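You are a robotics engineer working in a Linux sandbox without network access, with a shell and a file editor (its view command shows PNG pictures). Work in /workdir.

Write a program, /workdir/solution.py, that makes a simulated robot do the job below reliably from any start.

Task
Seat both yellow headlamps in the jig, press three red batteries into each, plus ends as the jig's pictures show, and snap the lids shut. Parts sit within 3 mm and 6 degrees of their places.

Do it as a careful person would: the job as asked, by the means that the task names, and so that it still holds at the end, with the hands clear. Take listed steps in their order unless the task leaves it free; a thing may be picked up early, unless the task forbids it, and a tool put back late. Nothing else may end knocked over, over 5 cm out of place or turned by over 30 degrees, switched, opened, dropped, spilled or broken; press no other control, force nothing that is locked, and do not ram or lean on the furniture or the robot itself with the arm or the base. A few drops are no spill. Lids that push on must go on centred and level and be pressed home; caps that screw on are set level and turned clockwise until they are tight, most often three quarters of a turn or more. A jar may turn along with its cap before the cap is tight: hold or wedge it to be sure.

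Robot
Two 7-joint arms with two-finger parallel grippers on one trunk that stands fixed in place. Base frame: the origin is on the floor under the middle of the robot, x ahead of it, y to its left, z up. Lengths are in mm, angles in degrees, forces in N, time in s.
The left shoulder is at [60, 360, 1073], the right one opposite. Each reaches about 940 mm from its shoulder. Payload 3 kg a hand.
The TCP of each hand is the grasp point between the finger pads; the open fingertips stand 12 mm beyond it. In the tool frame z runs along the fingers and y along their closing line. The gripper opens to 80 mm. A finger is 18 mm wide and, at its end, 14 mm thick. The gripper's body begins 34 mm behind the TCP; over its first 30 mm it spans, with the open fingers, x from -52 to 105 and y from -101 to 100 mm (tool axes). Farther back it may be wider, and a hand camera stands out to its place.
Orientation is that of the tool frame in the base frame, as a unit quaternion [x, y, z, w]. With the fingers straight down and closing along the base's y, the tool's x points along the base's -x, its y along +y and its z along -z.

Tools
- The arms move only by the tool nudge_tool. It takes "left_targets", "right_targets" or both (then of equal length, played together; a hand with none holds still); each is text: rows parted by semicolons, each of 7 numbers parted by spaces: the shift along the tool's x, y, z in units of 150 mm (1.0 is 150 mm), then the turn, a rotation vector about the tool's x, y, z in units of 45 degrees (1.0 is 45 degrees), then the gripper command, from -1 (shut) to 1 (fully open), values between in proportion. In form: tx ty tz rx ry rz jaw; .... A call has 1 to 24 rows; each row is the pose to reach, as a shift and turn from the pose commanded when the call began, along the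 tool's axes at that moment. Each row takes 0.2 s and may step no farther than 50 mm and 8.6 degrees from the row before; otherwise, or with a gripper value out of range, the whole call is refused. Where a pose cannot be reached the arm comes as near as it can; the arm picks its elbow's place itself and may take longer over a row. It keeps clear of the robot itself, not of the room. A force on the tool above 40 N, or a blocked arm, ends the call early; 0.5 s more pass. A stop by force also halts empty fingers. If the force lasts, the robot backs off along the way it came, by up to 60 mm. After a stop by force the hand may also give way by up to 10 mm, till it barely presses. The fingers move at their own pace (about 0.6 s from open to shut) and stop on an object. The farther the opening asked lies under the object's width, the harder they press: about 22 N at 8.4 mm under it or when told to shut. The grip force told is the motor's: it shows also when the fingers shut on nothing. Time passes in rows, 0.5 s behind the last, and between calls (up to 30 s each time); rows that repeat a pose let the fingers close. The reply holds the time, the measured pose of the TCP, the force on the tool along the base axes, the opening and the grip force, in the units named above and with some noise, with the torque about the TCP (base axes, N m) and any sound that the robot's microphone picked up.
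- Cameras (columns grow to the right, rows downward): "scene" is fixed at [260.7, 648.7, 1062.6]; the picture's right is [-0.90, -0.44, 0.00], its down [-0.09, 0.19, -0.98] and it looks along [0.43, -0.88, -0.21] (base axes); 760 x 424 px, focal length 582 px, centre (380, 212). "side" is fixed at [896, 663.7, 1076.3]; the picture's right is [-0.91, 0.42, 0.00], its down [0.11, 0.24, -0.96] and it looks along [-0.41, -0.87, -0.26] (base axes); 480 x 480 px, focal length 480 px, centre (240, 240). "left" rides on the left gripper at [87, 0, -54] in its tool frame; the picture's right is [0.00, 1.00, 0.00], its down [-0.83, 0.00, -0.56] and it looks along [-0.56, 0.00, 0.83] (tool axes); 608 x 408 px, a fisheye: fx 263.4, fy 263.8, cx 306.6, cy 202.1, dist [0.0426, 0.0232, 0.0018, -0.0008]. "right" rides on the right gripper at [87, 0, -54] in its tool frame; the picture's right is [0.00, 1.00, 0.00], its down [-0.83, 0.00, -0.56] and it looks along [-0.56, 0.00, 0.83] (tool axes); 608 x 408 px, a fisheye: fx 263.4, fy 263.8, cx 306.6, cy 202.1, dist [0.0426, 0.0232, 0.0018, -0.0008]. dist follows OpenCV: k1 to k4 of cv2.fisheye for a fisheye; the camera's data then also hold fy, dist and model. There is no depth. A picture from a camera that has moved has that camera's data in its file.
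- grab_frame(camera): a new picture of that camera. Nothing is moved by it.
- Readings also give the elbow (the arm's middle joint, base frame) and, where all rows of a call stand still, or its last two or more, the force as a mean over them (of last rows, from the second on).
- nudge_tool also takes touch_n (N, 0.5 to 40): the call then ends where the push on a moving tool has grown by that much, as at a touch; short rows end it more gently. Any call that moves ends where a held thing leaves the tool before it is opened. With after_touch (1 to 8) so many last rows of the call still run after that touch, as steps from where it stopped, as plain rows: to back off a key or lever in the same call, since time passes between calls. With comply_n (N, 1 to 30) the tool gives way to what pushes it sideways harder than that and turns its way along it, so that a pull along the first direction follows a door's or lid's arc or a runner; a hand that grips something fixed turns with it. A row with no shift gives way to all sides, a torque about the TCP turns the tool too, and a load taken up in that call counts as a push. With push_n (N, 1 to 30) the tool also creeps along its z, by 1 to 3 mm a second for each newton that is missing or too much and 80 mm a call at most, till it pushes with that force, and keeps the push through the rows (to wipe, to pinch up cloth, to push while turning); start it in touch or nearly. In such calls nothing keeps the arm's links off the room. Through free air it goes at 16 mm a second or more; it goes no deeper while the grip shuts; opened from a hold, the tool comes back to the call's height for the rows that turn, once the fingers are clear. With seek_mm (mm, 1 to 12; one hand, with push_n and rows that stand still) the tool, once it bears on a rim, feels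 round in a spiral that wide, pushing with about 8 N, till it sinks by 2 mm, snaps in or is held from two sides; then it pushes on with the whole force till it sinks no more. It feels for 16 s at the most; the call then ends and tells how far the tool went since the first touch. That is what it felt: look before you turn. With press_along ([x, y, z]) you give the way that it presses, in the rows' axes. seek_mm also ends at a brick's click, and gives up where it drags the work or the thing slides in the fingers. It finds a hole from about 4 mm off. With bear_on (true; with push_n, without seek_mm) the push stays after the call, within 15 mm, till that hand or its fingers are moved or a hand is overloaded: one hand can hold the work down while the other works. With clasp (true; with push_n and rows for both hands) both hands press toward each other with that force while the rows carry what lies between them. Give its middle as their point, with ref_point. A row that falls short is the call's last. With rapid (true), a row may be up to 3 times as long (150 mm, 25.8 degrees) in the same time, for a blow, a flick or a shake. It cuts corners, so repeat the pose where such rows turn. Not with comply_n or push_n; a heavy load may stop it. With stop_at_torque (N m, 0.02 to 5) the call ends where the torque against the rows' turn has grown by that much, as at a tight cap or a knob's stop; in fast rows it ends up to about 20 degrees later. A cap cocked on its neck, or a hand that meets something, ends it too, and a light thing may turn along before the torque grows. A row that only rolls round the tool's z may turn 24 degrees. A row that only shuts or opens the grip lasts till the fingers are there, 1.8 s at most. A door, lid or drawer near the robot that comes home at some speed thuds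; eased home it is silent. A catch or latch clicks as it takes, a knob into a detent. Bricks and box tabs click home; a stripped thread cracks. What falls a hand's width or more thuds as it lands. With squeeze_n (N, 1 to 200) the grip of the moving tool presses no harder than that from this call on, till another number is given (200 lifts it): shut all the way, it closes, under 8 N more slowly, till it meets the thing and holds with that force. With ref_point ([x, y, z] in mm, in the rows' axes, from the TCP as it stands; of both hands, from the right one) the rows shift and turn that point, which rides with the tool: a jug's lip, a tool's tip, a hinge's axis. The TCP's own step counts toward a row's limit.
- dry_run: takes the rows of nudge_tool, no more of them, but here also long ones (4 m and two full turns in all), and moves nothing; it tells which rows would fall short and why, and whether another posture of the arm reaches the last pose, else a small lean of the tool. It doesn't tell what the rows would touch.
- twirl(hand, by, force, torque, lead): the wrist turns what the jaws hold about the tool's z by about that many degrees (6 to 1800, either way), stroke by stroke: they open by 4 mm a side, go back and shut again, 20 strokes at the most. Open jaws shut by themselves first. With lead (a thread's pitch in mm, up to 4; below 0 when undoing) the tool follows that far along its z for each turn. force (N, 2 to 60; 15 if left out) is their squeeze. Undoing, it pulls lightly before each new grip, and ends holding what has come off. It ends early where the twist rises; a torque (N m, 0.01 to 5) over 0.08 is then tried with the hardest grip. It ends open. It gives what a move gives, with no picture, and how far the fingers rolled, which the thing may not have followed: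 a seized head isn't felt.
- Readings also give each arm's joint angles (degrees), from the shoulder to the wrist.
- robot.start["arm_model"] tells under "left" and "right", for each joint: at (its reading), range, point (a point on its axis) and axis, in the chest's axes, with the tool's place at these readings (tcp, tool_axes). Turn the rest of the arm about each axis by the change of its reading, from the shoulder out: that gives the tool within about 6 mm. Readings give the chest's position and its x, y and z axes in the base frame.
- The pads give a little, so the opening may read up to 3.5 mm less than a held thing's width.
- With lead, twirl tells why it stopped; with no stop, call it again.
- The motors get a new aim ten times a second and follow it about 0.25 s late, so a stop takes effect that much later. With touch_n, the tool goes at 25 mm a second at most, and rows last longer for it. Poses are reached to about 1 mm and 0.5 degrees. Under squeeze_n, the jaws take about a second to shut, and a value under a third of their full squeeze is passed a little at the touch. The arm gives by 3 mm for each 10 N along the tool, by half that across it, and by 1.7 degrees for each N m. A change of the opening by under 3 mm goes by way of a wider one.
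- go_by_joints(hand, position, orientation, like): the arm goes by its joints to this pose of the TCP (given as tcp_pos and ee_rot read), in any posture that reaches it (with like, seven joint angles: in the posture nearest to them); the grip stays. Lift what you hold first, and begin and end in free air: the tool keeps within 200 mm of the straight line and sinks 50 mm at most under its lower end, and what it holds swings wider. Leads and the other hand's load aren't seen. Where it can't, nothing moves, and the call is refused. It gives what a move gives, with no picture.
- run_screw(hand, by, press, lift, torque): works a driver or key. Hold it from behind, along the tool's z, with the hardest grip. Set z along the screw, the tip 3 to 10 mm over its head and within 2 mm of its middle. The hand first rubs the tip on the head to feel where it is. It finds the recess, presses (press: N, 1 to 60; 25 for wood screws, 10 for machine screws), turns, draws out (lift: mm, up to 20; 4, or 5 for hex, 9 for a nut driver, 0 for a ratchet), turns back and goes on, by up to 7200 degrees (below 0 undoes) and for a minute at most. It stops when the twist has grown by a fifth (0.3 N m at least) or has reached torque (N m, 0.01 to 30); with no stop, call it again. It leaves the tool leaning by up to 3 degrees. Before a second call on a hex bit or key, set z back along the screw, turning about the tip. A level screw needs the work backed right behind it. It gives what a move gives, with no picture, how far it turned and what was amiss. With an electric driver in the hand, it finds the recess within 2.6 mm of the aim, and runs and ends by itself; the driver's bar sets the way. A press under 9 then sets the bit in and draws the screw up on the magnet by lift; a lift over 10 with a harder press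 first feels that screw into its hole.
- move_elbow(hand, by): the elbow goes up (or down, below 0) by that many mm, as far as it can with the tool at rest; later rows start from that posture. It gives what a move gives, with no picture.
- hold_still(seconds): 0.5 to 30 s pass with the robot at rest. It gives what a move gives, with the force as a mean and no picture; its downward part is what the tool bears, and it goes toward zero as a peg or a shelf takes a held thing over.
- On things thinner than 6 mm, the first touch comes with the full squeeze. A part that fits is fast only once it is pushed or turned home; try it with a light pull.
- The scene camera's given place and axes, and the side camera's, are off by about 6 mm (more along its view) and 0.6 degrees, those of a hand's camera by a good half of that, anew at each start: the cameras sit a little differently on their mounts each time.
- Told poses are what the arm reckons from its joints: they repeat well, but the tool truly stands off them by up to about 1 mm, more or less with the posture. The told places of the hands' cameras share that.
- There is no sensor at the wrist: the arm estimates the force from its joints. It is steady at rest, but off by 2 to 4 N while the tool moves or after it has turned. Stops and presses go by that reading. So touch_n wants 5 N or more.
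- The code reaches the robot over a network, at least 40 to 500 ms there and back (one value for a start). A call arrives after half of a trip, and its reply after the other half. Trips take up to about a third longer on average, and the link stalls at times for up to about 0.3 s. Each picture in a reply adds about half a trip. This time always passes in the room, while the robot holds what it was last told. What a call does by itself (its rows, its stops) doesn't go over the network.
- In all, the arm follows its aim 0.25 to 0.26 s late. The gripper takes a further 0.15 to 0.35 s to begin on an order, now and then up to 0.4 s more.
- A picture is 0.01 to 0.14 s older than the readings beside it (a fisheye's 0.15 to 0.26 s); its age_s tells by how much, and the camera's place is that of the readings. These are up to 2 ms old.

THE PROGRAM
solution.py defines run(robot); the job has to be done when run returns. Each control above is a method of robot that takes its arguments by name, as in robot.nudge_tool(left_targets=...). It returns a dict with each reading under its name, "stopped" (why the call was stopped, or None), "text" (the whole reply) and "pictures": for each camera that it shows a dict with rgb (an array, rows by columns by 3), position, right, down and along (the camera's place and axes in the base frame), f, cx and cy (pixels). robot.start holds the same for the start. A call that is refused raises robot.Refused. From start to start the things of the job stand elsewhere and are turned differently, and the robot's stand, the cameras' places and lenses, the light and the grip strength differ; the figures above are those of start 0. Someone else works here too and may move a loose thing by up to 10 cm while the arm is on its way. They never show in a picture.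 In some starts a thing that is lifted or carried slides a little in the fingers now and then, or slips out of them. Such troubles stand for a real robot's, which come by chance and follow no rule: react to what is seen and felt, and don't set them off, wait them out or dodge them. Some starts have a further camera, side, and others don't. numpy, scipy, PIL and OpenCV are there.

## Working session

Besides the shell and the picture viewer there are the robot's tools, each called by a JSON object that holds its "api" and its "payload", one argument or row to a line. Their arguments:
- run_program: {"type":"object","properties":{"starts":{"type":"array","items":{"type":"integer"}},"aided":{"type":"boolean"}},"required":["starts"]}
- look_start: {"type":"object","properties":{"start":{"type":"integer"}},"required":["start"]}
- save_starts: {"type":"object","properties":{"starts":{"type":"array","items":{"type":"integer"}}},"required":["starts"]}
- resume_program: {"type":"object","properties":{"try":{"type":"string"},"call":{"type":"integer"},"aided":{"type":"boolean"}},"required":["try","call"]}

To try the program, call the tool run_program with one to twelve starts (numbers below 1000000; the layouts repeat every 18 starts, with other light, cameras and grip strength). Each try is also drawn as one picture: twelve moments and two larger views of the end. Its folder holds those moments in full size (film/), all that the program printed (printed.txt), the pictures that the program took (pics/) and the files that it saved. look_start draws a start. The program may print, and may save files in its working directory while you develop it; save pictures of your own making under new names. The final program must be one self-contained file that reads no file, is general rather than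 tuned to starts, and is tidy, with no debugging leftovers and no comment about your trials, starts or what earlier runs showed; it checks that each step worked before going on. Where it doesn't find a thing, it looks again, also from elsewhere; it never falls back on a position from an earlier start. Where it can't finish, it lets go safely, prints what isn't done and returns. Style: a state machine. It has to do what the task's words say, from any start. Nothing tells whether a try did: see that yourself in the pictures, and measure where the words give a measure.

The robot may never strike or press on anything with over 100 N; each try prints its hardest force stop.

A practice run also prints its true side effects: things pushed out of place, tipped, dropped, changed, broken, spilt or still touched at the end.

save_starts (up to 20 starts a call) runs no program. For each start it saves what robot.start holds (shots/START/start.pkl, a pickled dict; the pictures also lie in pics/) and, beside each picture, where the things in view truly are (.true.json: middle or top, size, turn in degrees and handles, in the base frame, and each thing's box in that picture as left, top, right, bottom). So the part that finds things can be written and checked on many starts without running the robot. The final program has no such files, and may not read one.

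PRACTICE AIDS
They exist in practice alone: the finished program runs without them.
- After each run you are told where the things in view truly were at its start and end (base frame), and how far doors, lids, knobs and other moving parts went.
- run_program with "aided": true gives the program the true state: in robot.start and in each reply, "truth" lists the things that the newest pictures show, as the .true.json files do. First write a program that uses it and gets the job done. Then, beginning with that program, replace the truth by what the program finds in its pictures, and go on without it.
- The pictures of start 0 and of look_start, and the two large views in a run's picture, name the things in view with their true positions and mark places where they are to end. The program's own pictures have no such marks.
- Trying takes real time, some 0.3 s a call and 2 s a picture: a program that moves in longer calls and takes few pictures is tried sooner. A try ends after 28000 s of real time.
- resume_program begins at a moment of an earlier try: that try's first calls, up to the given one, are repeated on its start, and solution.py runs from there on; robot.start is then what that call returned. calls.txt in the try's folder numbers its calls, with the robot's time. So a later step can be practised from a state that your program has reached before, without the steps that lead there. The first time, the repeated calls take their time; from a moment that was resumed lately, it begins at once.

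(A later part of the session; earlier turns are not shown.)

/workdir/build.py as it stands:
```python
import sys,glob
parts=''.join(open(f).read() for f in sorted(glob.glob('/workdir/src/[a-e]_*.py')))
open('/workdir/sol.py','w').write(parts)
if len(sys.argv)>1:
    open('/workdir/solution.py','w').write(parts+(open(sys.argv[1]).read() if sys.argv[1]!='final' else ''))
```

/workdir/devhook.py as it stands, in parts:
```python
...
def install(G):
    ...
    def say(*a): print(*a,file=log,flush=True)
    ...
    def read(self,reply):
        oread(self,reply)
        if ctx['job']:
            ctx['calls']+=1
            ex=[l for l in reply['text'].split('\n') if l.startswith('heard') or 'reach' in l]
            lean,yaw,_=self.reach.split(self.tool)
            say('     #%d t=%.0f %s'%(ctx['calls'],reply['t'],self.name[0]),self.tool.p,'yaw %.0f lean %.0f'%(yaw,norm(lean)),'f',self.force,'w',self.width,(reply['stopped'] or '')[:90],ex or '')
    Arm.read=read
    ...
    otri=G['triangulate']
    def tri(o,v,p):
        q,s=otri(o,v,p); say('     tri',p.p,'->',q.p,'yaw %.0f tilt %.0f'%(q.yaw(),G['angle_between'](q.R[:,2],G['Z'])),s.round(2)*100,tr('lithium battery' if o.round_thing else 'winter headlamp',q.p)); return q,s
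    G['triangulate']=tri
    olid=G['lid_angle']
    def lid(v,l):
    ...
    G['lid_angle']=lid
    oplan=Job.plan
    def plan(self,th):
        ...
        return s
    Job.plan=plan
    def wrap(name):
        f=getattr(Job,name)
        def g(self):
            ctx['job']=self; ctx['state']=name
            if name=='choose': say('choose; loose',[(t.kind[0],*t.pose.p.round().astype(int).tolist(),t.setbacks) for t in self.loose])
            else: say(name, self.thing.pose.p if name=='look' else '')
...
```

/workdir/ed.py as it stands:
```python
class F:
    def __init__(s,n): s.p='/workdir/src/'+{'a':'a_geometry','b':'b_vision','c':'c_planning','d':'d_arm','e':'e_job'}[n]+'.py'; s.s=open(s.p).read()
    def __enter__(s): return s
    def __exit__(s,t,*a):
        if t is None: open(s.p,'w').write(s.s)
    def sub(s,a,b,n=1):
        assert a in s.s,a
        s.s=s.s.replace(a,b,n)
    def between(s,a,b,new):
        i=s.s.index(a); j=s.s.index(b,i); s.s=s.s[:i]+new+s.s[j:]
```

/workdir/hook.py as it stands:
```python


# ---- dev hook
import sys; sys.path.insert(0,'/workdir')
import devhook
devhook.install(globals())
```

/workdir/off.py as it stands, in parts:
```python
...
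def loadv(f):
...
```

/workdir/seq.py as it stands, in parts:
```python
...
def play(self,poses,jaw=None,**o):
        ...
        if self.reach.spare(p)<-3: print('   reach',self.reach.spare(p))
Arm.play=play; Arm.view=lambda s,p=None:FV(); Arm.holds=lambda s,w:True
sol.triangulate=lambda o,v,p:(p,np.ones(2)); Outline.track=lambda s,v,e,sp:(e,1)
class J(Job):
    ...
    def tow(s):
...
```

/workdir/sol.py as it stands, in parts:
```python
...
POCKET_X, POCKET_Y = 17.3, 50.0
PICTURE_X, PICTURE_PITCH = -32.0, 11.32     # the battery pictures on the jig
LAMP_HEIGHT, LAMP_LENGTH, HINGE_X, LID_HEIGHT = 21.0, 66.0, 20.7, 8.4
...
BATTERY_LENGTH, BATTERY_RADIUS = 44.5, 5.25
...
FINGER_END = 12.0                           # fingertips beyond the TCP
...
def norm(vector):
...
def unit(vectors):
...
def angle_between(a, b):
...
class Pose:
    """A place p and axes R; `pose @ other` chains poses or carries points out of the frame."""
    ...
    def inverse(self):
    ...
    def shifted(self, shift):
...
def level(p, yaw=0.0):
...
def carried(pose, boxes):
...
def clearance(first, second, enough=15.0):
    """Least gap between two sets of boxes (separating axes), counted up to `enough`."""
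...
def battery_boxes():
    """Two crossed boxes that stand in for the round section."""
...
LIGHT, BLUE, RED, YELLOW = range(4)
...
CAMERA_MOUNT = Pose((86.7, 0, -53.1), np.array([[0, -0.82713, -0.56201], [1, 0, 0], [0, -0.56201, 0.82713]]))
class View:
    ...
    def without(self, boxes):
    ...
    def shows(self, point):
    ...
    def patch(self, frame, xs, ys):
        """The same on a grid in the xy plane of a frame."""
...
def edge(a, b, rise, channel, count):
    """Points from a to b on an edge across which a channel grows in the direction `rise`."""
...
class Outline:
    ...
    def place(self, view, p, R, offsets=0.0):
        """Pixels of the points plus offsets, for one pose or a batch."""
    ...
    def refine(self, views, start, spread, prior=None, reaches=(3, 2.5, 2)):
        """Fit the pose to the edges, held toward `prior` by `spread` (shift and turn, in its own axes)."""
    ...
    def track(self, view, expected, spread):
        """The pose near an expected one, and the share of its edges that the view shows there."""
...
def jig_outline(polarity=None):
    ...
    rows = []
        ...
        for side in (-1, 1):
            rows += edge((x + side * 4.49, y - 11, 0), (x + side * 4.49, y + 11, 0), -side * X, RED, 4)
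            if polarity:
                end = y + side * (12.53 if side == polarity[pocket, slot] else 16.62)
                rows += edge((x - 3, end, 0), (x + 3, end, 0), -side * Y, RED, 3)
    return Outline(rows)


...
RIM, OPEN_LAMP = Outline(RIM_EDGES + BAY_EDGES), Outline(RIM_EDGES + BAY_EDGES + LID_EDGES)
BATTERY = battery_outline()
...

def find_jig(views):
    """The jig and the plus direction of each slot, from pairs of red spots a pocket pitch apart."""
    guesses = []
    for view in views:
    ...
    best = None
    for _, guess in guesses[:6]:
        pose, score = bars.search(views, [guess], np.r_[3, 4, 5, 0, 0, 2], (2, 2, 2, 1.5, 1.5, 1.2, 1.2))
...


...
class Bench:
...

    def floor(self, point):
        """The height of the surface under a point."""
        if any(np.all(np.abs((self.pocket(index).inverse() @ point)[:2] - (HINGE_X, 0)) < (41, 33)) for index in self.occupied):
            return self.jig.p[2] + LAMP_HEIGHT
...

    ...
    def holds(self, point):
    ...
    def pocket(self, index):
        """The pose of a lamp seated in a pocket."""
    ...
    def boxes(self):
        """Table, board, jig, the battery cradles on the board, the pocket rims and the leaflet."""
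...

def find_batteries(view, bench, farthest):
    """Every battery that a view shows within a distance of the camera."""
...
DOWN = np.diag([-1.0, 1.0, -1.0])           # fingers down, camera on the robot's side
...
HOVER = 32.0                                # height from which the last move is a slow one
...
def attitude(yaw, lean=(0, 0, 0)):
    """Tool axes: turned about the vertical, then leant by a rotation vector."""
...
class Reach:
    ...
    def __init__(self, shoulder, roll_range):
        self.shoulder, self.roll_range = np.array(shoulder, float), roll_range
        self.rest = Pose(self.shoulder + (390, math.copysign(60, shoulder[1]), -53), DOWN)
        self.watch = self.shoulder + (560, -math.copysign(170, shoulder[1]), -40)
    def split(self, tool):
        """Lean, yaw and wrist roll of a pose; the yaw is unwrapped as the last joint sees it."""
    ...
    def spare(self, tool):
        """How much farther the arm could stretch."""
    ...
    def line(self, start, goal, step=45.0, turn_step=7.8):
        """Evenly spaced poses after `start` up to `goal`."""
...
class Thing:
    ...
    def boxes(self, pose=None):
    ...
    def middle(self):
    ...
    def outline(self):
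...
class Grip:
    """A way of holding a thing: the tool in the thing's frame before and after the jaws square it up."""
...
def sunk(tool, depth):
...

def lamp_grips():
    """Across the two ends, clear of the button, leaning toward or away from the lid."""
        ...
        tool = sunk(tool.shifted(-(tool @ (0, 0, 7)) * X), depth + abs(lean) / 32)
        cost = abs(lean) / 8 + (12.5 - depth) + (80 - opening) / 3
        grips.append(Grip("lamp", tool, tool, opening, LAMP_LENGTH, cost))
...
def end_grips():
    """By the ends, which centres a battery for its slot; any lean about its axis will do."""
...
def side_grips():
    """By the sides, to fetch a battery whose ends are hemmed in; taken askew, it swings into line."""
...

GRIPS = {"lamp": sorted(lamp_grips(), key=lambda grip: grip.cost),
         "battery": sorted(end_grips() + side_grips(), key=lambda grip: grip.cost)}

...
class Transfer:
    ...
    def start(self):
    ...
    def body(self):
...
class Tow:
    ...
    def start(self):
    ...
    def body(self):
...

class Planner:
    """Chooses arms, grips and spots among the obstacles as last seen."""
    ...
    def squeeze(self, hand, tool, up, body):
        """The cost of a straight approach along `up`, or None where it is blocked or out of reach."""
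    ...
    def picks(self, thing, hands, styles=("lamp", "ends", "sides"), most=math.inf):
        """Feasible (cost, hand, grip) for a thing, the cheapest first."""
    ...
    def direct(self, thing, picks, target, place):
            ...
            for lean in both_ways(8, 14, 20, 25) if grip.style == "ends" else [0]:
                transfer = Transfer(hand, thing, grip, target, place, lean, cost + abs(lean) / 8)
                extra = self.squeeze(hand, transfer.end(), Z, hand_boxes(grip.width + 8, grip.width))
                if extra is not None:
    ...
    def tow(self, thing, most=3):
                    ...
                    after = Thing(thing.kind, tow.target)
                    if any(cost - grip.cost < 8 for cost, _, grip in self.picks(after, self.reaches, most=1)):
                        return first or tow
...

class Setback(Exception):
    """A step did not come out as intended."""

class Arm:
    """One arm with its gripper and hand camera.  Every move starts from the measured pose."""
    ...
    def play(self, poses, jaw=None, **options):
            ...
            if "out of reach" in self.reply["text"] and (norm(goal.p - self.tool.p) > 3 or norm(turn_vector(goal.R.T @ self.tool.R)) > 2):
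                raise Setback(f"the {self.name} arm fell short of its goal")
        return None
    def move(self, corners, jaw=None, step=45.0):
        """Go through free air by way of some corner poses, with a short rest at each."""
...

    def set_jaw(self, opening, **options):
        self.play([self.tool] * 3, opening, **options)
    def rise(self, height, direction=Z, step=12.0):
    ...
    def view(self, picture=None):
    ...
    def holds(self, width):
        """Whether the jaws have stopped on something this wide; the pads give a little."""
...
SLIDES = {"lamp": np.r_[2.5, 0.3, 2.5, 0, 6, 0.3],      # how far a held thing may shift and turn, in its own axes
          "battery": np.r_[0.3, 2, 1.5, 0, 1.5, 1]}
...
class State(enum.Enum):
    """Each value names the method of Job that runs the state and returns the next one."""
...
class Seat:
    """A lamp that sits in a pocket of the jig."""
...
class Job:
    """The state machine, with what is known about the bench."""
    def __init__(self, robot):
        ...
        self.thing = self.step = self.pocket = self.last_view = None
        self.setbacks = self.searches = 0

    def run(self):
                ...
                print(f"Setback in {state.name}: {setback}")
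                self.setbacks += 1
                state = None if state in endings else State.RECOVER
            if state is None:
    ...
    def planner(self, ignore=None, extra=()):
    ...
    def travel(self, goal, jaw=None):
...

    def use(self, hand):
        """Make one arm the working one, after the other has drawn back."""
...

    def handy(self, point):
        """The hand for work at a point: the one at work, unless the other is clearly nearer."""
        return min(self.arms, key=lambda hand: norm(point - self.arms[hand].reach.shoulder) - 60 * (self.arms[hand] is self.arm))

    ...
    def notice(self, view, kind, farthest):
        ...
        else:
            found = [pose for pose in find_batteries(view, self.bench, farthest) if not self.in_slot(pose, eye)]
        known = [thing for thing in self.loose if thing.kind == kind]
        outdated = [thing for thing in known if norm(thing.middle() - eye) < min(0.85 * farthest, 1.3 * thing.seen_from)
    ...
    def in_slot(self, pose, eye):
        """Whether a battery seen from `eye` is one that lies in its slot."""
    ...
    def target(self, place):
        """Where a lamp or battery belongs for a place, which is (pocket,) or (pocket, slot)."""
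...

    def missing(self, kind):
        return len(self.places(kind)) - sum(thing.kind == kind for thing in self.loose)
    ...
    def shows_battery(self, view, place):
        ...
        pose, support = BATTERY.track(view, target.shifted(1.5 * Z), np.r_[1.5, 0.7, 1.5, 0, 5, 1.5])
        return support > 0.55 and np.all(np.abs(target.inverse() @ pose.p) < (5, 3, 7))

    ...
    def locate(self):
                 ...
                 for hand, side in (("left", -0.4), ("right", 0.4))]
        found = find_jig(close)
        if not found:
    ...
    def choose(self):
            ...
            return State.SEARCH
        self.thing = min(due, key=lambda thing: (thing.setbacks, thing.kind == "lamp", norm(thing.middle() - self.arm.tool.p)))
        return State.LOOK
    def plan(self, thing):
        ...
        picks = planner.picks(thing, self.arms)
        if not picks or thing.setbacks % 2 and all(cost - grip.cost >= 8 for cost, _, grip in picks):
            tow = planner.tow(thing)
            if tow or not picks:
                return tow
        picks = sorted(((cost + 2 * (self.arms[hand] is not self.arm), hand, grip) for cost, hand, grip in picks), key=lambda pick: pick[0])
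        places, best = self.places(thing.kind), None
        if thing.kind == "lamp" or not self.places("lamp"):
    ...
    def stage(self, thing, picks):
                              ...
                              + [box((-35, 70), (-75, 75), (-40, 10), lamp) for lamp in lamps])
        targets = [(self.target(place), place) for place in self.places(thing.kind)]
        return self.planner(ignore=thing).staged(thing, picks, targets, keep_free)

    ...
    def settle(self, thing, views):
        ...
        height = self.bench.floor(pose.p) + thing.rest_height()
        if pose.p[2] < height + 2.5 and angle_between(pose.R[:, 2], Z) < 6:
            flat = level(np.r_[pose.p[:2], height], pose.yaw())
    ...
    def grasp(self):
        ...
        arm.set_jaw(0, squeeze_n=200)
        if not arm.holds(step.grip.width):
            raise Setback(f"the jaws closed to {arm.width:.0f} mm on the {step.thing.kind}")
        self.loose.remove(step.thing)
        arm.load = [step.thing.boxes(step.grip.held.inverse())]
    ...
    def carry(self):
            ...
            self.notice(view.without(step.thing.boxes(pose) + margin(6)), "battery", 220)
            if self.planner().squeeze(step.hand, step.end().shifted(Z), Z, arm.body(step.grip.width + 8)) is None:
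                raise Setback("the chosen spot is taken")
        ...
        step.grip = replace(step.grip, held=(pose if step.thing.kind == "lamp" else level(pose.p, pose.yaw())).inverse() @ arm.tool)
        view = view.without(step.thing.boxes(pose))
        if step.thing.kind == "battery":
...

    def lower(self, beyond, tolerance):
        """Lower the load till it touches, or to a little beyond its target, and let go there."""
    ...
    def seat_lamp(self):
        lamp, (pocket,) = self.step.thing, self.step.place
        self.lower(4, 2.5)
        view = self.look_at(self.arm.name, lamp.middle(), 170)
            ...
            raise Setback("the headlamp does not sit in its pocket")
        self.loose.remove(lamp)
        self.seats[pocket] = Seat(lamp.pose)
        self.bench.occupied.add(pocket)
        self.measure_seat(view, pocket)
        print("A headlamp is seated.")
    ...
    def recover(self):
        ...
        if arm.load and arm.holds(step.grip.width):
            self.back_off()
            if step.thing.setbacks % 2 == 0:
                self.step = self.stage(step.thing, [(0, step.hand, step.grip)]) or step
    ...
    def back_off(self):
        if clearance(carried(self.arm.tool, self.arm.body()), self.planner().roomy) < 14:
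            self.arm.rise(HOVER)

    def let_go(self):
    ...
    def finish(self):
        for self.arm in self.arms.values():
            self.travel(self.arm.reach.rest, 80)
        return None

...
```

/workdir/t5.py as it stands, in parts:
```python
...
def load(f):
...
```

{"api": "resume_program", "payload": {
  "try": "017_start1",
  "call": 133
}}

```text
start 1: the program crashed; ended at 252 s after 3 calls; force stops 1, the hardest at 40 N; side effects: panel door leaf is still touched; picture: runs/018_start1/film.png
truly, at the start (base frame, mm): winter headlamp middle [571.0, 156.0, 750.0], turned 50.0 degrees; lithium battery middle [799.0, 186.0, 756.0], turned 120.0 degrees; lithium battery middle [818.0, -189.0, 745.0], turned 149.0 degrees; lithium battery middle [817.0, 117.0, 756.0], turned 147.0 degrees; winter headlamp middle [635.0, 379.0, 751.0], turned -22.0 degrees; lithium battery middle [795.0, -140.0, 756.0], turned 138.0 degrees; lithium battery middle [591.0, -144.0, 745.0], turned 125.0 degrees; lithium battery middle [679.0, -187.0, 745.0], turned -141.0 degrees; battery contact spring middle [585.0, 174.0, 757.0], slid to -0.0 (shut 0.0, open 3.0); headlamp button middle [554.0, 170.0, 749.0], slid to -0.0 (shut 0.0, open 2.0); winter headlamp lid middle [619.0, 341.0, 758.0], turned to 180.0 degrees (shut 0.0, open 180.0); winter headlamp lid middle [602.0, 130.0, 757.0], turned to 180.0 degrees (shut 0.0, open 180.0); battery contact spring middle [656.0, 371.0, 757.0], slid to -0.0 (shut 0.0, open 3.0); headlamp button middle [643.0, 399.0, 749.0], slid to -0.0 (shut 0.0, open 2.0); lamp jig middle [718.0, 120.0, 762.0], turned -90.0 degrees; lamp kit board middle [725.0, 100.0, 751.0], turned -90.0 degrees
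truly, at the end (base frame, mm): winter headlamp middle [735.0, 169.0, 777.0], turned 90.0 degrees; lithium battery middle [735.0, 70.0, 782.0], turned -90.0 degrees; lithium battery middle [818.0, -189.0, 745.0], turned 149.0 degrees; lithium battery middle [723.0, 72.0, 782.0], turned 90.0 degrees; winter headlamp middle [735.0, 71.0, 777.0], turned 90.0 degrees; lithium battery middle [747.0, 71.0, 786.0], turned 89.0 degrees; lithium battery middle [591.0, -144.0, 745.0], turned 125.0 degrees; lithium battery middle [679.0, -187.0, 745.0], turned -141.0 degrees; headlamp button middle [714.0, 169.0, 776.0], slid to -0.0 (shut 0.0, open 2.0); door middle [100.0, -572.0, 999.0], turned to -0.0 degrees (shut 0.0, open 100.0)
truly, parts that move: battery contact spring slides from 0 (shut) to 3 (open) mm: -0 at the start, -0 to 1.6 on the way, -0 at the end; headlamp button slides from 0 (shut) to 2 (open) mm: -0 at the start, -0 to -0 on the way, -0 at the end; winter headlamp lid turns from 0 (shut) to 180 (open) degrees: 180 at the start, 180 to 180 on the way, 180 at the end; winter headlamp lid turns from 0 (shut) to 180 (open) degrees: 180 at the start, 180 to 180 on the way, 180 at the end; door turns from 0 (shut) to 100 (open) degrees: 0 at the start, 0 to 0 on the way, -0 at the end; winter headlamp lid turns from 0 (shut) to 180 (open) degrees: 180 at the start, 180 to 180 on the way, 180 at the end; winter headlamp lid turns from 0 (shut) to 180 (open) degrees: 180 at the start, 180 to 180 on the way, 180 at the end; winter headlamp lid turns from 0 (shut) to 180 (open) degrees: 180 at the start, 180 to 180 on the way, 180 at the end
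start t247 [738.  68. 843.] elbow [ 306. -160. 1151.] q [ 44.  62. -18.  59.  14.  54.  28.] L elbow [   2.  460. 1378.] None
[[-164.0, 164.0], [-99.0, 99.0], [-164.0, 164.0], [6.0, 174.0], [-164.0, 164.0], [-33.0, 179.0], [-209.0, 119.0]]
up t248 [738.  68. 843.] elbow [ 306. -160. 1151.] q [ 44.  62. -18.  59.  14.  54.  28.] L elbow [   2.  460. 1378.] None
t: 247.9
left_tcp_pos: [450.2, 419.6, 1019.1]
left_ee_rot: [0.002, 1.0, 0.0, 0.001]
left_ft_force: [-1.0, 0.3, -0.2]
left_torque: [-0.01, -0.1, -0.07]
left_gripper_width: 30.1
left_grip_force: 0.0
left_joint angles: [32.4, -29.8, -40.5, 149.9, -22.9, 55.8, 9.1]
left_elbow: [1.9, 460.1, 1378.0]
right
moved t250 [ 600. -150.  950.] elbow [ 194. -275. 1359.] q [ 45.  15. -24. 120.   8.  47.  15.] L elbow [   2.  460. 1378.] None
Traceback (most recent call last):
  File "solution.py", line 1734, in run
    arm.move([Pose(p,DOWN)]); show('moved',arm.reply)
    ~~~~~~~~^^^^^^^^^^^^^^^^
  File "solution.py", line 1105, in move
    raise Setback(f"the {self.name} arm was stopped on its way: {stopped}")
<run_path>.Setback: the right arm was stopped on its way: stopped in row 7 (right hand): the force on the tool passed its limit at 40 N (the readings are from after the stop); the commanded pose is now the measured one
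```

```bash
cd /workdir && cat > t14.py <<'E'
from off import *
import glob
rows=[]
for run in ('015_start0','016_start3','017_start1','017_start2','017_start9'):
    top={}
    for f in sorted(glob.glob('runs/%s/v*.pkl'%run)):
        d=pickle.load(open(f,'rb'))
        if d['state'] not in('carry','inspect','seat_lamp') or 'jig' not in d: continue
        d,v,b=loadv(f); T=d['truth']
        def near(name,p):
            c=[np.array(t['centre']) for t in T if t['name']==name]; return min(c,key=lambda q:norm(q-p)) if c else np.full(3,np.nan)
        k=min((0,1),key=lambda k:norm((b.pocket(k).p-(v.tool.p if d['state']=='carry' else v.camera.p))[:2]))
        if d['state']!='carry':
            p,s=RIM.track(v,b.pocket(k),np.r_[1.5,1.5,.3,.3,.3,1.5])
            if s>.4: top[k]=(p,v,d['hand'])
            continue
        if not(40<d['w']<46) or k not in top or norm((b.pocket(k).p-v.tool.p)[:2])>30: continue
        tb=near('lithium battery',v.tool@(0,0,8.5)); tl=near('winter headlamp',b.pocket(k).p)
        best=max((BATTERY.track(v,level(tb,y),np.r_[.7,2,1.5,0,1.5,1]) for y in (90,-90)),key=lambda r:r[1])[0]
        v2=v.without(carried(best,battery_boxes()))
        A,s=RIM.track(v2,b.pocket(k),np.r_[1.5,1.5,.3,.3,.3,1.5])
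        B,_=RIM.track(v2,b.pocket(k),np.r_[1.5,1.5,1.5,.3,.3,1.5])
        C=top[k][0]
        D,_=RIM.refine([v2,top[k][1]],A,np.r_[1.5,1.5,1.5,.3,.3,1.5])
        e=v.camera.p-b.pocket(k).p; el=math.degrees(math.atan2(e[2],e[0]))
        r=[el,d['hand']==top[k][2],*(best.p-tb)[[0,2]],*[(P.p-tl)[0] for P in(A,B,C,D)],*[(P.p-tl)[2]-10.5 for P in(A,B,D)],(best.p-tb)[1],*[(P.p-tl)[1] for P in (A,C)]]
        rows.append(r)
R=np.array(rows,float); R=R[np.argsort(R[:,0])]; print('elev same  bx bz | A B C D x | A B D z | by Ay Cy'); print(R)
print('rms rel x',[np.sqrt(np.nanmean((R[:,4+i]-R[:,2])**2)).round(2) for i in range(4)],'abs',[np.sqrt(np.nanmean((R[:,4+i])**2)).round(2) for i in range(4)])
E
python t14.py
```

```text
elev same  bx bz | A B C D x | A B D z | by Ay Cy
[[ 43.2   1.    0.2   0.1  -0.5  -0.9  -0.8  -0.8   0.6   0.2   0.3   0.7   0.5  -0. ]
 [ 43.3   1.   -0.6   0.1  -0.8  -1.   -0.7  -0.8   0.6   0.4   0.5   0.    1.    0.4]
 [ 44.5   0.   -0.8  -0.5   0.2   1.9  -1.4  -1.    1.6   3.5   0.5  -0.3   0.4  -2.5]
 [ 50.6   0.   -0.5   0.4   0.9  -0.3   1.2   1.2   1.4   0.4   1.7   0.1   0.3   0.7]
 [ 50.7   1.   -0.    0.3  -0.6   2.2  -0.9  -0.9   0.7   4.    0.5  -0.    0.3  -0.7]
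 [ 52.1   0.   -0.6   0.2   0.7   2.5  -0.5   0.    1.3   4.    0.5  -0.6  -1.   -0.4]
 [ 52.7   0.   -0.3  -0.2  -0.2   1.7  -2.   -1.3   1.4   4.6  -0.4  -0.2   0.1  -1.5]
 [ 53.9   1.   -0.3   0.    0.3   0.2   0.1   0.1   0.5   0.4   0.3  -0.6  -1.   -0.9]
 [ 54.2   0.    0.3   0.1   0.2   1.7  -2.   -1.4   1.5   3.9  -0.4   0.4   0.4  -1.4]
 [ 54.7   1.    0.3   0.9  -0.4   1.7  -1.4  -1.    1.3   4.3   0.6  -0.8  -1.6  -2.1]
 [ 55.6   1.   -0.1   0.6  -0.3   1.6  -1.4  -1.    1.4   4.4   0.7  -0.9  -1.4  -2.1]
 [ 55.7   1.   -1.    1.1  -0.4   1.6  -1.1  -0.9   1.3   4.4   0.9  -1.6  -0.9  -1. ]
 [ 56.    1.   -0.5   0.5   0.4   0.5  -0.    0.2   1.7   1.9   1.6  -1.2  -1.8  -1. ]
 [ 56.9   0.   -0.   -0.1   0.2   2.    0.3   0.3   1.5   5.1   1.5   0.2  -0.5   0.2]
 [ 63.    0.    1.1  -0.    0.2  -0.4  -0.5  -0.5   1.4  -0.1   0.3  -0.2   0.2  -0.6]
 [ 69.2   0.    0.3   0.7   0.1  -0.   -1.   -0.7   1.5   1.2  -0.4  -0.6  -0.5   0.6]
 [127.6   1.    0.   -0.1  -0.4  -0.1  -0.5  -0.5   0.8   0.2   0.8  -1.7  -0.8  -1.2]
 [128.5   1.   -0.3   0.2  -0.8  -0.3  -1.   -0.8   0.9   0.2   0.7   0.1   0.5   1.1]
 [129.1   1.   -0.1   0.   -0.9  -0.7  -0.6  -0.6   0.7   0.3   0.   -1.7  -0.7  -2.1]
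 [129.5   1.    0.1  -0.   -0.5  -0.3  -0.5  -0.5   0.9   0.7   0.9  -1.1  -0.7  -1.1]
 [129.6   1.    0.2   0.1  -1.4  -0.9  -1.7  -1.7   0.6  -0.2   0.9  -1.2  -0.7  -1.6]
 [131.3   1.    0.   -0.2  -0.8  -0.4  -1.   -1.    0.2  -0.4   0.3  -0.5  -0.1   0.5]
 [131.8   1.    0.   -0.2  -1.2  -0.7   0.3  -0.3   1.    0.2  -0.2  -0.7  -0.9  -1.2]
 [132.6   1.    0.1   0.   -1.3  -3.   -0.6  -0.9   1.4   3.7   0.7  -0.3   0.3   0.2]
 [133.5   0.    0.4  -0.1  -0.8  -0.4  -1.6  -1.5   0.4  -0.1   1.1   0.5   0.8  -0.3]
 [134.7   1.    0.2   0.2   0.3  -1.7   0.9   1.    1.2   3.9   0.4   0.2  -0.    0.3]
 [135.8   0.   -0.2  -0.5  -1.9  -3.9  -1.7  -1.7   1.3   3.9   1.2  -0.2  -0.5  -1.8]
 [136.4   0.    0.8  -0.2  -0.9  -2.7  -1.8  -1.9   1.2   3.3   2.1   0.4  -2.3  -0.9]
 [137.2   1.    0.6  -0.4  -0.7  -2.8   0.    0.3   1.3   3.7   0.3   0.6   0.4   0.2]
 [150.    0.    0.6  -0.2  -1.5  -2.8  -1.1  -1.    1.4   2.5   1.    0.4   1.   -0.6]
 [151.1   1.    1.2   0.2  -0.7  -3.4  -0.5  -0.4   1.2   3.1   1.   -0.9  -0.9  -0.8]]
rms rel x [np.float64(1.04), np.float64(2.1), np.float64(1.25), np.float64(1.16)] abs [np.float64(0.79), np.float64(1.79), np.float64(1.09), np.float64(0.97)]
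```

```bash
cd /workdir && cat > e1.py <<'E'
from ed import F
with F('a') as f:
    f.sub("PICTURE_X, PICTURE_PITCH = -32.0, 11.32     # the battery pictures on the jig",
          "PICTURE_X, PICTURE_Z = -32.0, 0.4           # the labels with the battery pictures\nPICTURE_PITCH = 11.32")
with F('b') as f:
    f.sub('''edge((x + side * 4.49, y - 11, 0), (x + side * 4.49, y + 11, 0), -side * X, RED, 4)''',
          '''edge((x + side * 4.49, y - 11, PICTURE_Z), (x + side * 4.49, y + 11, PICTURE_Z), -side * X, RED, 4)''')
    f.sub("edge((x - 3, end, 0), (x + 3, end, 0), -side * Y, RED, 3)","edge((x - 3, end, PICTURE_Z), (x + 3, end, PICTURE_Z), -side * Y, RED, 3)")
    f.sub('''def find_jig(views):
    """The jig and the plus direction of each slot, from pairs of red spots a pocket pitch apart."""
    guesses = []''','''def find_jig(views, expected=None):
    """The jig and the plus direction of each slot, from pairs of red spots a pocket pitch apart."""
    guesses = []''')
    f.sub("    for _, guess in guesses[:6]:","    for guess in [guess for _, guess in guesses[:6]] + [expected] * bool(expected):")
    f.sub('''    def floor(self, point):
        """The height of the surface under a point."""
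        if any(np.all(np.abs((self.pocket(index).inverse() @ point)[:2] - (HINGE_X, 0)) < (41, 33)) for index in self.occupied):''','''    def over_lamp(self, point):
        return any(np.all(np.abs((self.pocket(index).inverse() @ point)[:2] - (HINGE_X, 0)) < (41, 33)) for index in self.occupied)

    def floor(self, point):
        """The height of the surface under a point."""
        if self.over_lamp(point):''')
    f.sub('''def find_batteries(view''','''def plus_ahead(view, battery):
    """How much lighter the cap at a battery's +x is than the other, from -1 to 1; the plus cap is the white one."""
    across = unit(np.cross(view.camera.p - battery.p, battery.R[:, 0]))
    front = battery @ Pose(R=battery.R.T @ np.stack([battery.R[:, 0], across, np.cross(battery.R[:, 0], across)], axis=1))
    caps = np.array([16.5, 17.5, 18.5, 19.5])
    values, seen = view.patch(front @ Pose(4.8 * Z), np.r_[-caps, caps], np.arange(-2.5, 3))
    minus, plus = (np.median(values[end, :, LIGHT]) if seen[end].mean() > 0.5 else 0.4 for end in (slice(0, 4), slice(4, 8)))
    return (plus - minus) / (plus + minus + 0.1)


def find_batteries(view''')
with F('c') as f:
    f.sub('''self.rest = Pose(self.shoulder + (390, math.copysign(60, shoulder[1]), -53), DOWN)''','''self.rest = Pose(self.shoulder + (390, -math.copysign(10, shoulder[1]), -43), DOWN)''')
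    f.sub('''def lamp_grips():''','''def overlook(tool):
    """How steeply the hand camera looks down on the origin of the tool's parent frame."""
    return 90 - angle_between(tool @ CAMERA_MOUNT.p, Z)


def lamp_grips():''')
    f.sub("cost = abs(lean) / 8 + (12.5 - depth) + (80 - opening) / 3","cost = abs(lean) / 8 + (12.5 - depth) + (80 - opening) / 3 + max(0.0, 25 - overlook(tool)) / 3")
    f.sub('''GRIPS = {"lamp": sorted(lamp_grips(), key=lambda grip: grip.cost),
         "battery": sorted(end_grips() + side_grips(), key=lambda grip: grip.cost)}''','''def nip_grips():
    """By the sides of one end with the very fingertips, for a battery that sticks up out of a wrong slot."""
    grips = []
    for yaw, end, lean, depth in itertools.product((0, 180), (1, -1), (12, 6, 18, 28, -8), (2.6, 1.8, 1.0)):
        R = attitude(yaw, -end * lean * Y)
        tool = sunk(Pose((15 * end - (R @ (0, 0, FINGER_END))[0]) * X, R), depth)
        grips.append(Grip("sides", tool, tool, 17.0, 2 * BATTERY_RADIUS, 24 - 2 * depth + abs(lean - 12) / 8))
    return grips


GRIPS = {"lamp": sorted(lamp_grips(), key=lambda grip: grip.cost),
         "battery": sorted(end_grips() + side_grips() + nip_grips(), key=lambda grip: grip.cost)}''')
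    f.sub("cost + abs(lean) / 8)\n                extra","cost + abs(lean) / 5)\n                extra")
    f.sub("if any(cost - grip.cost < 8 for cost, _, grip in self.picks(after, self.reaches, most=1)):","if any(map(easy, self.picks(after, self.reaches, most=1))):")
    f.sub('''class Planner:''','''def easy(pick):
    """Whether a pick is a firm grip with room to spare."""
    cost, _, grip = pick
    return cost - grip.cost < 8 and grip.cost < 18


class Planner:''')
with F('d') as f:
    f.sub('''class Arm:''','''class Stall(Setback):
    """An arm did not get through a move."""


class Arm:''')
    f.sub('raise Setback(f"the {self.name} arm fell','raise Stall(f"the {self.name} arm fell')
    f.sub('raise Setback(f"the {self.name} arm was stopped on its way: {stopped}")','raise Stall(f"the {self.name} arm was stopped on its way")')
    f.sub('''    def set_jaw(''','''    def fold(self):
        """Go to the rest pose by the joints, which brings the elbow back over the shoulder."""
        rest = self.reach.rest
        self.read(self.robot.go_by_joints(hand=self.name, position=rest.p.tolist(), like=REST_JOINTS,
                                          orientation=Rotation.from_matrix(rest.R).as_quat().tolist()))
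        if self.reply["stopped"]:
            raise Stall(f"the {self.name} arm was stopped on its way to rest")

    def seek(self):
        """Bear down lightly and feel about until the load sinks in."""
        self.play([self.tool] * 3, push_n=8, seek_mm=6, press_along=(-self.tool.R[2]).tolist())

    def set_jaw(''')
    f.sub('''class Setback(''','''REST_JOINTS = [0, -25, 0, 145, 0, 60, 0]


class Setback(''')
with F('e') as f:
    f.sub('''                self.setbacks += 1
''','''                self.setbacks, self.stalled = self.setbacks + 1, isinstance(setback, Stall)
''')
    f.sub('''        self.setbacks = self.searches = 0
''','''        self.setbacks, self.searches, self.stalled = 0, 0, False
''')
    f.between('''    def use(self, hand):''','''    def handy''','''    def park(self):
        """Draw the working arm back: out of the things' way in a line, then by its joints."""
        arm = self.arm
        if norm(arm.tool.p - arm.reach.rest.p) > 20:
            way = arm.reach.line(arm.tool, arm.reach.rest)
            if arm.tool.p[2] < arm.reach.rest.p[2] - 60 or norm(arm.tool.p - arm.reach.rest.p) > 250:
                self.travel(way[(len(way) - 1) // 2])
            arm.fold()

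    def use(self, hand):
        """Make one arm the working one, after the other has drawn back."""
        for self.arm in self.arms.values():
            if self.arm.name != hand:
                self.park()
        self.arm = self.arms[hand]

''')
    f.sub("- 60 * (self.arms[hand] is self.arm))","- 130 * (self.arms[hand] is self.arm))")
    f.sub('''            found = [pose for pose in find_batteries(view, self.bench, farthest) if not self.in_slot(pose, eye)]''',
          '''            found = [pose for pose in find_batteries(view, self.bench, farthest) if not self.in_slot(pose, eye)
                     and (not self.bench.over_lamp(pose.p) or angle_between(eye - pose.p, Z) < 35)]''')
    f.sub('''    def missing(self, kind):''','''    def ready(self, kind):
        """Those of them that may be filled now.  The middle slot comes first: its battery guides the other two in."""
        places = self.places(kind)
        return [place for place in places if kind == "lamp" or place[1] == 1 or (place[0], 1) not in places]

    def missing(self, kind):''')
    f.sub('''        return support > 0.55 and np.all(np.abs(target.inverse() @ pose.p) < (5, 3, 7))''',
          '''        return support > 0.5 and plus_ahead(view, pose) > 0.2 and np.all(np.abs(target.inverse() @ pose.p) < (5, 3.5, 7))''')
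    f.sub("        found = find_jig(close)","        found = find_jig(close, self.bench.jig)")
    f.sub('''key=lambda thing: (thing.setbacks, thing.kind == "lamp", norm(thing.middle() - self.arm.tool.p)))''',
          '''key=lambda thing: (thing.setbacks, thing.kind == "lamp", not self.bench.over_lamp(thing.pose.p),
                                                 norm(thing.middle() - self.arm.tool.p)))''')
    f.sub("if not picks or thing.setbacks % 2 and all(cost - grip.cost >= 8 for cost, _, grip in picks):",
          "if not any(map(easy, picks)) and (thing.setbacks % 2 or all(grip.cost >= 18 for _, _, grip in picks)):")
    f.sub("            tow = planner.tow(thing)\n","            tow = None if self.bench.over_lamp(thing.pose.p) else planner.tow(thing)\n")
    f.sub("places, best = self.places(thing.kind), None","places, best = self.ready(thing.kind), None")
    f.sub("for place in self.places(thing.kind)]\n        return self.planner(ignore=thing).staged","for place in self.ready(thing.kind)]\n        return self.planner(ignore=thing).staged")
    f.sub("if pose.p[2] < height + 2.5 and angle_between(pose.R[:, 2], Z) < 6:","if pose.p[2] < height + 2.5 and angle_between(pose.R[:, 2], Z) < 6 and not self.bench.over_lamp(pose.p):")
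    f.between('''            if self.planner().squeeze(step.hand, step.end().shifted(Z)''','''        view = view.without(step.thing.boxes(pose))''','''            others = [thing.boxes() for thing in self.loose]
            if others and clearance(carried(step.end(), arm.body(step.grip.width + 8)), np.vstack(others)) < 1:
                raise Setback("the chosen spot is taken")
            return State.SET_DOWN
        if overlook(step.grip.held) > 12 or step.thing.kind == "battery":
            pose, support = step.thing.outline().track(view, pose, SLIDES[step.thing.kind])
            if support < 0.35:
                raise Setback(f"the {step.thing.kind} has shifted in the fingers")
            step.grip = replace(step.grip, held=(pose if step.thing.kind == "lamp" else level(pose.p, pose.yaw())).inverse() @ arm.tool)
''')
    f.sub('''    def lower(self, beyond, tolerance):''','''    def lower(self, beyond, tolerance, seek=False):''')
    f.sub('''        if not arm.holds(step.grip.width):
            raise Setback(f"the {step.thing.kind} is no longer held")
        if arm.tool.p[2] > tool.p[2] + tolerance:''','''        if seek and arm.tool.p[2] > tool.p[2] + 1.5:
            arm.seek()
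        if not arm.holds(step.grip.width):
            raise Setback(f"the {step.thing.kind} is no longer held")
        if arm.tool.p[2] > tool.p[2] + tolerance:''')
    f.sub("self.lower(4, 2.5)","self.lower(4, 3.5, seek=True)")
    f.sub('''        self.loose.remove(lamp)
        self.seats[pocket] = Seat(lamp.pose)
''','''        self.seats[pocket] = Seat(lamp.pose)
        self.loose = [thing for thing in self.loose if thing is not lamp and self.places(thing.kind)]
''')
    f.sub('''            self.back_off()
            if step.thing.setbacks % 2 == 0:''','''            self.back_off()
            if step.thing.setbacks % 2 == 0 or not step.place:''')
    f.sub('''        if clearance(carried(self.arm.tool, self.arm.body()), self.planner().roomy) < 14:
            self.arm.rise(HOVER)
''','''        """Rise clear of the things; an arm that has stalled also goes to rest for a fresh posture."""
        if clearance(carried(self.arm.tool, self.arm.body()), self.planner().roomy) < 14:
            self.arm.rise(HOVER)
        if self.stalled:
            self.park()
''')
    f.sub('''            self.travel(self.arm.reach.rest, 80)
''','''            self.park()
''')
E
python e1.py; python - <<'E'
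s=open('/workdir/devhook.py').read()
s=s.replace("""'w',self.width,(reply""","""'w',self.width,'e%.0f'%reply[self.name+'_elbow'][1],(reply""")
s=s.replace("""    oplan=Job.plan""","""    opa=G['plus_ahead']
    def pa(v,b):
        a=opa(v,b); say('     plus %.2f'%a); return a
    G['plus_ahead']=pa
    oseek=Arm.seek
    def seek(self):
        oseek(self); say('     seek',[l for l in self.reply['text'].split('\\n') if ':' not in l[:22] or 'seek' in l])
    Arm.seek=seek
    oplan=Job.plan""")
open('/workdir/devhook.py','w').write(s)
s=open('/workdir/seq.py').read()
s=s.replace("Arm.play=play;","Arm.fold=lambda s:setattr(s,'tool',s.reach.rest); Arm.play=play;")
open('/workdir/seq.py','w').write(s)
E
python build.py hook.py; cat > t15.py <<'E'
from off import *
import glob
res=[]
for run in ('015_start0','016_start3','017_start1','017_start2','017_start9'):
    for f in sorted(glob.glob('runs/%s/v*.pkl'%run)):
        d=pickle.load(open(f,'rb'))
        if d['state'] not in('inspect','look','aim'): continue
        d,v,b=loadv(f)
        for t in d['truth']:
            if t['name']=='lithium battery' and norm(t['centre']-v.camera.p)<200 and v.shows(np.array(t['centre'],float)) and t['centre'][2]<789:
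                p,s=BATTERY.track(v,level(t['centre'],t['yaw']),np.r_[1.5,.7,1.5,0,5,1.5])
                if s>.5: res.append((plus_ahead(v,p),f[5:],t['centre'][2],s))
res.sort(); print(len(res),[(round(r[0],2),)+r[1:3] for r in res[:6]],np.percentile([r[0] for r in res],[5,50,95])*100)
E
python t15.py & python seq.py 1 2 5 9 12 15 17 | cut -c1-250; wait
```

```text
569 [(np.float32(-0.46), '017_start1/v078.pkl', 782.0), (np.float32(-0.46), '017_start1/v065.pkl', 782.0), (np.float32(-0.39), '017_start1/v079.pkl', 782.0), (np.float32(-0.06), '017_start1/v060.pkl', 782.0), (np.float32(0.03), '017_start1/v055.pkl', 782.0), (np.float32(0.03), '017_start1/v054.pkl', 782.0)] [40.7 57.  67.7]
1 [718. 120.] 14s steps 11 tows 0 [] 0
2 [768. -30.] 13s steps 13 tows 2 [] 0
5 [718.  20.] 15s steps 10 tows 1 [] 0
9 [818.  70.] 14s steps 9 tows 0 [] 0
12 [718.  20.] 22s steps 13 tows 0 [] 0
15 [718. -80.] 15s steps 10 tows 1 [] 0
17 [718.  20.] 18s steps 12 tows 1 [] 0
```

```bash
cd /workdir && python - <<'E'
s=open('/workdir/devhook.py').read()
s=s.replace("""            if name=='choose': say('choose; loose',""","""            if name=='choose': save(self)
            if name=='choose': say('choose@%d'%ctx['calls'],""")
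s=s.replace("""    def wrap(name):""","""    import sys,types,copy,os
    m=types.ModuleType(Job.__module__); m.__dict__.update({k:v for k,v in G.items() if isinstance(v,type)}); sys.modules[Job.__module__]=m
    def save(j):
        d={k:v for k,v in j.__dict__.items() if k not in('robot','arms','arm','last_view','step','thing')}
        d['_arms']={n:(a.jaw,a.mount_error) for n,a in j.arms.items()}; d['_arm']=j.arm.name; d['_n']=ctx['n']
        pickle.dump(d,open('job%03d.pkl'%ctx['calls'],'wb'))
    if G.get('RESUME'):
        run_,call=G['RESUME']; oinit=Job.__init__
        def init(self,robot):
            st=run_.split('start')[1]; robot.start.setdefault('arm_model',pickle.load(open('/workdir/shots/%d/start.pkl'%(int(st)%18),'rb'))['arm_model']); oinit(self,robot)
        def locate(self):
            d=pickle.load(open('/workdir/runs/%s/job%03d.pkl'%(run_,call),'rb')); ctx['calls']=call; ctx['n']=d.pop('_n')
            for n,(jaw,me) in d.pop('_arms').items(): self.arms[n].jaw,self.arms[n].mount_error=jaw,me
            self.arm=self.arms[d.pop('_arm')]; self.__dict__.update(d); return State.CHOOSE
        Job.__init__,Job.locate=init,locate
    G['say']=say
    def wrap(name):""")
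open('/workdir/devhook.py','w').write(s)
E
cat > fault1.py <<'E'


import sys; sys.path.insert(0,'/workdir')
import devhook
devhook.install(globals())
_seat,_lay=Job.seat_lamp,Job.lay_battery
_offs=[np.array([4.,0,0]),np.array([-2.5,3,0])]; _boffs=[np.array([-11.,0,0]),0*X,0*X,0*X,np.array([11.,0,0])]
def seat_lamp(self):
    if _offs: self.step.target=self.step.target.shifted(_offs.pop(0))
    return _seat(self)
def lay_battery(self):
    if _boffs: self.step.target=self.step.target.shifted(_boffs.pop(0))
    return _lay(self)
Job.seat_lamp,Job.lay_battery=seat_lamp,lay_battery
MOST_SETBACKS=8
E
python build.py fault1.py
cat > ls.sh <<'E'
#!/bin/bash
# ls.sh run pattern before after width : compact context round a pattern
sed 's/ \+/ /g; s/stopped in row.*as was asked.*/TOUCH/; s/\[ /[/g; s/ \]/]/g' /workdir/runs/$1/log.txt | awk '/pic v/{p=$2; next} {if(p){$0=p $0; p=""} print}' | grep -n -E -B${3:-0} -A${4:-0} "$2" | grep -v "^--" | cut -c1-${5:-160}
E
chmod +x ls.sh
```

```text
(no output)
```

{"api": "run_program", "payload": {
  "starts": [1],
  "aided": true
}}

```text
start 1: the program crashed; ended at 13 s after 9 calls; force stops 0; side effects: none; picture: runs/019_start1/film.png
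truly, at the start (base frame, mm): winter headlamp middle [571.0, 156.0, 750.0], turned 50.0 degrees; lithium battery middle [799.0, 186.0, 756.0], turned 120.0 degrees; lithium battery middle [818.0, -189.0, 745.0], turned 149.0 degrees; lithium battery middle [817.0, 117.0, 756.0], turned 147.0 degrees; winter headlamp middle [635.0, 379.0, 751.0], turned -22.0 degrees; lithium battery middle [795.0, -140.0, 756.0], turned 138.0 degrees; lithium battery middle [591.0, -144.0, 745.0], turned 125.0 degrees; lithium battery middle [679.0, -187.0, 745.0], turned -141.0 degrees; battery contact spring middle [585.0, 174.0, 757.0], slid to -0.0 (shut 0.0, open 3.0); headlamp button middle [554.0, 170.0, 749.0], slid to -0.0 (shut 0.0, open 2.0); winter headlamp lid middle [619.0, 341.0, 758.0], turned to 180.0 degrees (shut 0.0, open 180.0); winter headlamp lid middle [602.0, 130.0, 757.0], turned to 180.0 degrees (shut 0.0, open 180.0); battery contact spring middle [656.0, 371.0, 757.0], slid to -0.0 (shut 0.0, open 3.0); headlamp button middle [643.0, 399.0, 749.0], slid to -0.0 (shut 0.0, open 2.0); lamp jig middle [718.0, 120.0, 762.0], turned -90.0 degrees; lamp kit board middle [725.0, 100.0, 751.0], turned -90.0 degrees
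truly, at the end (base frame, mm): winter headlamp middle [571.0, 156.0, 750.0], turned 50.0 degrees; lithium battery middle [799.0, 186.0, 756.0], turned 120.0 degrees; lithium battery middle [818.0, -189.0, 745.0], turned 149.0 degrees; lithium battery middle [817.0, 117.0, 756.0], turned 147.0 degrees; winter headlamp middle [635.0, 379.0, 751.0], turned -22.0 degrees; lithium battery middle [795.0, -140.0, 756.0], turned 138.0 degrees; lithium battery middle [591.0, -144.0, 745.0], turned 125.0 degrees; lithium battery middle [679.0, -187.0, 745.0], turned -141.0 degrees; lamp jig middle [718.0, 120.0, 762.0], turned -90.0 degrees; lamp kit board middle [725.0, 100.0, 751.0], turned -90.0 degrees; winter headlamp lid middle [602.0, 130.0, 757.0], turned to 180.0 degrees (shut 0.0, open 180.0); battery contact spring middle [565.0, 131.0, 757.0], slid to -0.0 (shut 0.0, open 3.0); battery contact spring middle [585.0, 174.0, 757.0], slid to -0.0 (shut 0.0, open 3.0); battery contact spring middle [547.0, 146.0, 757.0], slid to -0.0 (shut 0.0, open 3.0); headlamp button middle [554.0, 170.0, 749.0], slid to -0.0 (shut 0.0, open 2.0); winter headlamp lid middle [619.0, 341.0, 758.0], turned to 180.0 degrees (shut 0.0, open 180.0)
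truly, parts that move: battery contact spring slides from 0 (shut) to 3 (open) mm: -0 at the start, -0 to -0 on the way, -0 at the end; headlamp button slides from 0 (shut) to 2 (open) mm: -0 at the start, -0 to -0 on the way, -0 at the end; winter headlamp lid turns from 0 (shut) to 180 (open) degrees: 180 at the start, 180 to 180 on the way, 180 at the end; winter headlamp lid turns from 0 (shut) to 180 (open) degrees: 180 at the start, 180 to 180 on the way, 180 at the end; winter headlamp lid turns from 0 (shut) to 180 (open) degrees: 180 at the start, 180 to 180 on the way, 180 at the end
Traceback (most recent call last):
  File "solution.py", line 1796, in run
    Job(robot).run()
    ~~~~~~~~~~~~~~^^
  File "solution.py", line 1260, in run
    state = getattr(self, state.value)()
  File "/workdir/devhook.py", line 80, in g
    if name=='choose': save(self)
                       ~~~~^^^^^^
  File "/workdir/devhook.py", line 65, in save
    pickle.dump(d,open('job%03d.pkl'%ctx['calls'],'wb'))
    ~~~~~~~~~~~^^^^^^^^^^^^^^^^^^^^^^^^^^^^^^^^^^^^^^^^^
_pickle.PicklingError: Can't pickle <class '<run_path>.Bench'>: import of module '<run_path>' failed
```

```bash
cd /workdir && python - <<'E'
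s=open('/workdir/devhook.py').read()
s=s.replace("""    m=types.ModuleType(Job.__module__); m.__dict__.update({k:v for k,v in G.items() if isinstance(v,type)}); sys.modules[Job.__module__]=m""",
"""    m=types.ModuleType('sol'); sys.modules['sol']=m
    for k in('Pose','Bench','Thing','Seat'): G[k].__module__='sol'; setattr(m,k,G[k])""")
open('/workdir/devhook.py','w').write(s)
E
python build.py fault1.py
```

```text
(no output)
```

{"api": "run_program", "payload": {
  "starts": [1],
  "aided": true
}}

```text
start 1: the program ran to its end; ended at 701 s after 366 calls; force stops 0; side effects: none; picture: runs/020_start1/film.png
truly, at the start (base frame, mm): winter headlamp middle [571.0, 156.0, 750.0], turned 50.0 degrees; lithium battery middle [799.0, 186.0, 756.0], turned 120.0 degrees; lithium battery middle [818.0, -189.0, 745.0], turned 149.0 degrees; lithium battery middle [817.0, 117.0, 756.0], turned 147.0 degrees; winter headlamp middle [635.0, 379.0, 751.0], turned -22.0 degrees; lithium battery middle [795.0, -140.0, 756.0], turned 138.0 degrees; lithium battery middle [591.0, -144.0, 745.0], turned 125.0 degrees; lithium battery middle [679.0, -187.0, 745.0], turned -141.0 degrees; battery contact spring middle [585.0, 174.0, 757.0], slid to -0.0 (shut 0.0, open 3.0); headlamp button middle [554.0, 170.0, 749.0], slid to -0.0 (shut 0.0, open 2.0); winter headlamp lid middle [619.0, 341.0, 758.0], turned to 180.0 degrees (shut 0.0, open 180.0); winter headlamp lid middle [602.0, 130.0, 757.0], turned to 180.0 degrees (shut 0.0, open 180.0); battery contact spring middle [656.0, 371.0, 757.0], slid to -0.0 (shut 0.0, open 3.0); headlamp button middle [643.0, 399.0, 749.0], slid to -0.0 (shut 0.0, open 2.0); lamp jig middle [718.0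, 120.0, 762.0], turned -90.0 degrees; lamp kit board middle [725.0, 100.0, 751.0], turned -90.0 degrees
truly, at the end (base frame, mm): winter headlamp middle [736.0, 170.0, 777.0], turned 90.0 degrees; lithium battery middle [723.0, 71.0, 782.0], turned 90.0 degrees; lithium battery middle [724.0, 171.0, 782.0], turned 90.0 degrees; lithium battery middle [736.0, 69.0, 782.0], turned -90.0 degrees; winter headlamp middle [736.0, 70.0, 777.0], turned 90.0 degrees; lithium battery middle [736.0, 170.0, 782.0], turned -90.0 degrees; lithium battery middle [747.0, 71.0, 782.0], turned 90.0 degrees; lithium battery middle [748.0, 171.0, 782.0], turned 90.0 degrees; headlamp button middle [714.0, 171.0, 776.0], slid to -0.0 (shut 0.0, open 2.0); winter headlamp lid middle [735.0, 170.0, 792.0], turned to -0.0 degrees (shut 0.0, open 180.0); door middle [100.0, -572.0, 999.0], turned to 0.0 degrees (shut 0.0, open 100.0); lamp jig middle [718.0, 120.0, 762.0], turned -90.0 degrees
truly, parts that move: battery contact spring slides from 0 (shut) to 3 (open) mm: -0 at the start, -0 to 1.6 on the way, 1.4 at the end; headlamp button slides from 0 (shut) to 2 (open) mm: -0 at the start, -0 to -0 on the way, -0 at the end; winter headlamp lid turns from 0 (shut) to 180 (open) degrees: 180 at the start, 180 to 180 on the way, 180 at the end; winter headlamp lid turns from 0 (shut) to 180 (open) degrees: 180 at the start, 180 to 180 on the way, 180 at the end; winter headlamp lid turns from 0 (shut) to 180 (open) degrees: 180 at the start, -0 to 180 on the way, -0 at the end; winter headlamp lid turns from 0 (shut) to 180 (open) degrees: 180 at the start, 180 to 180 on the way, 180 at the end; winter headlamp lid turns from 0 (shut) to 180 (open) degrees: 180 at the start, 180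 to 180 on the way, 180 at the end; winter headlamp lid turns from 0 (shut) to 180 (open) degrees: 180 at the start, 180 to 180 on the way, 180 at the end
A battery is moved to a handier spot.
A battery is moved to a handier spot.
A headlamp is seated.
Setback in LOOK: no arm can get at the lamp
A lamp is no longer where it was seen.
A headlamp is seated.
A battery is moved to a handier spot.
A battery is pressed in.
A battery is pressed in.
A battery is pressed in.
A battery is moved to a handier spot.
A battery is moved to a handier spot.
A battery is pressed in.
A battery is pressed in.
A battery is pressed in.
A lid is snapped shut.
A lid is snapped shut.
Both headlamps are loaded and shut.
```

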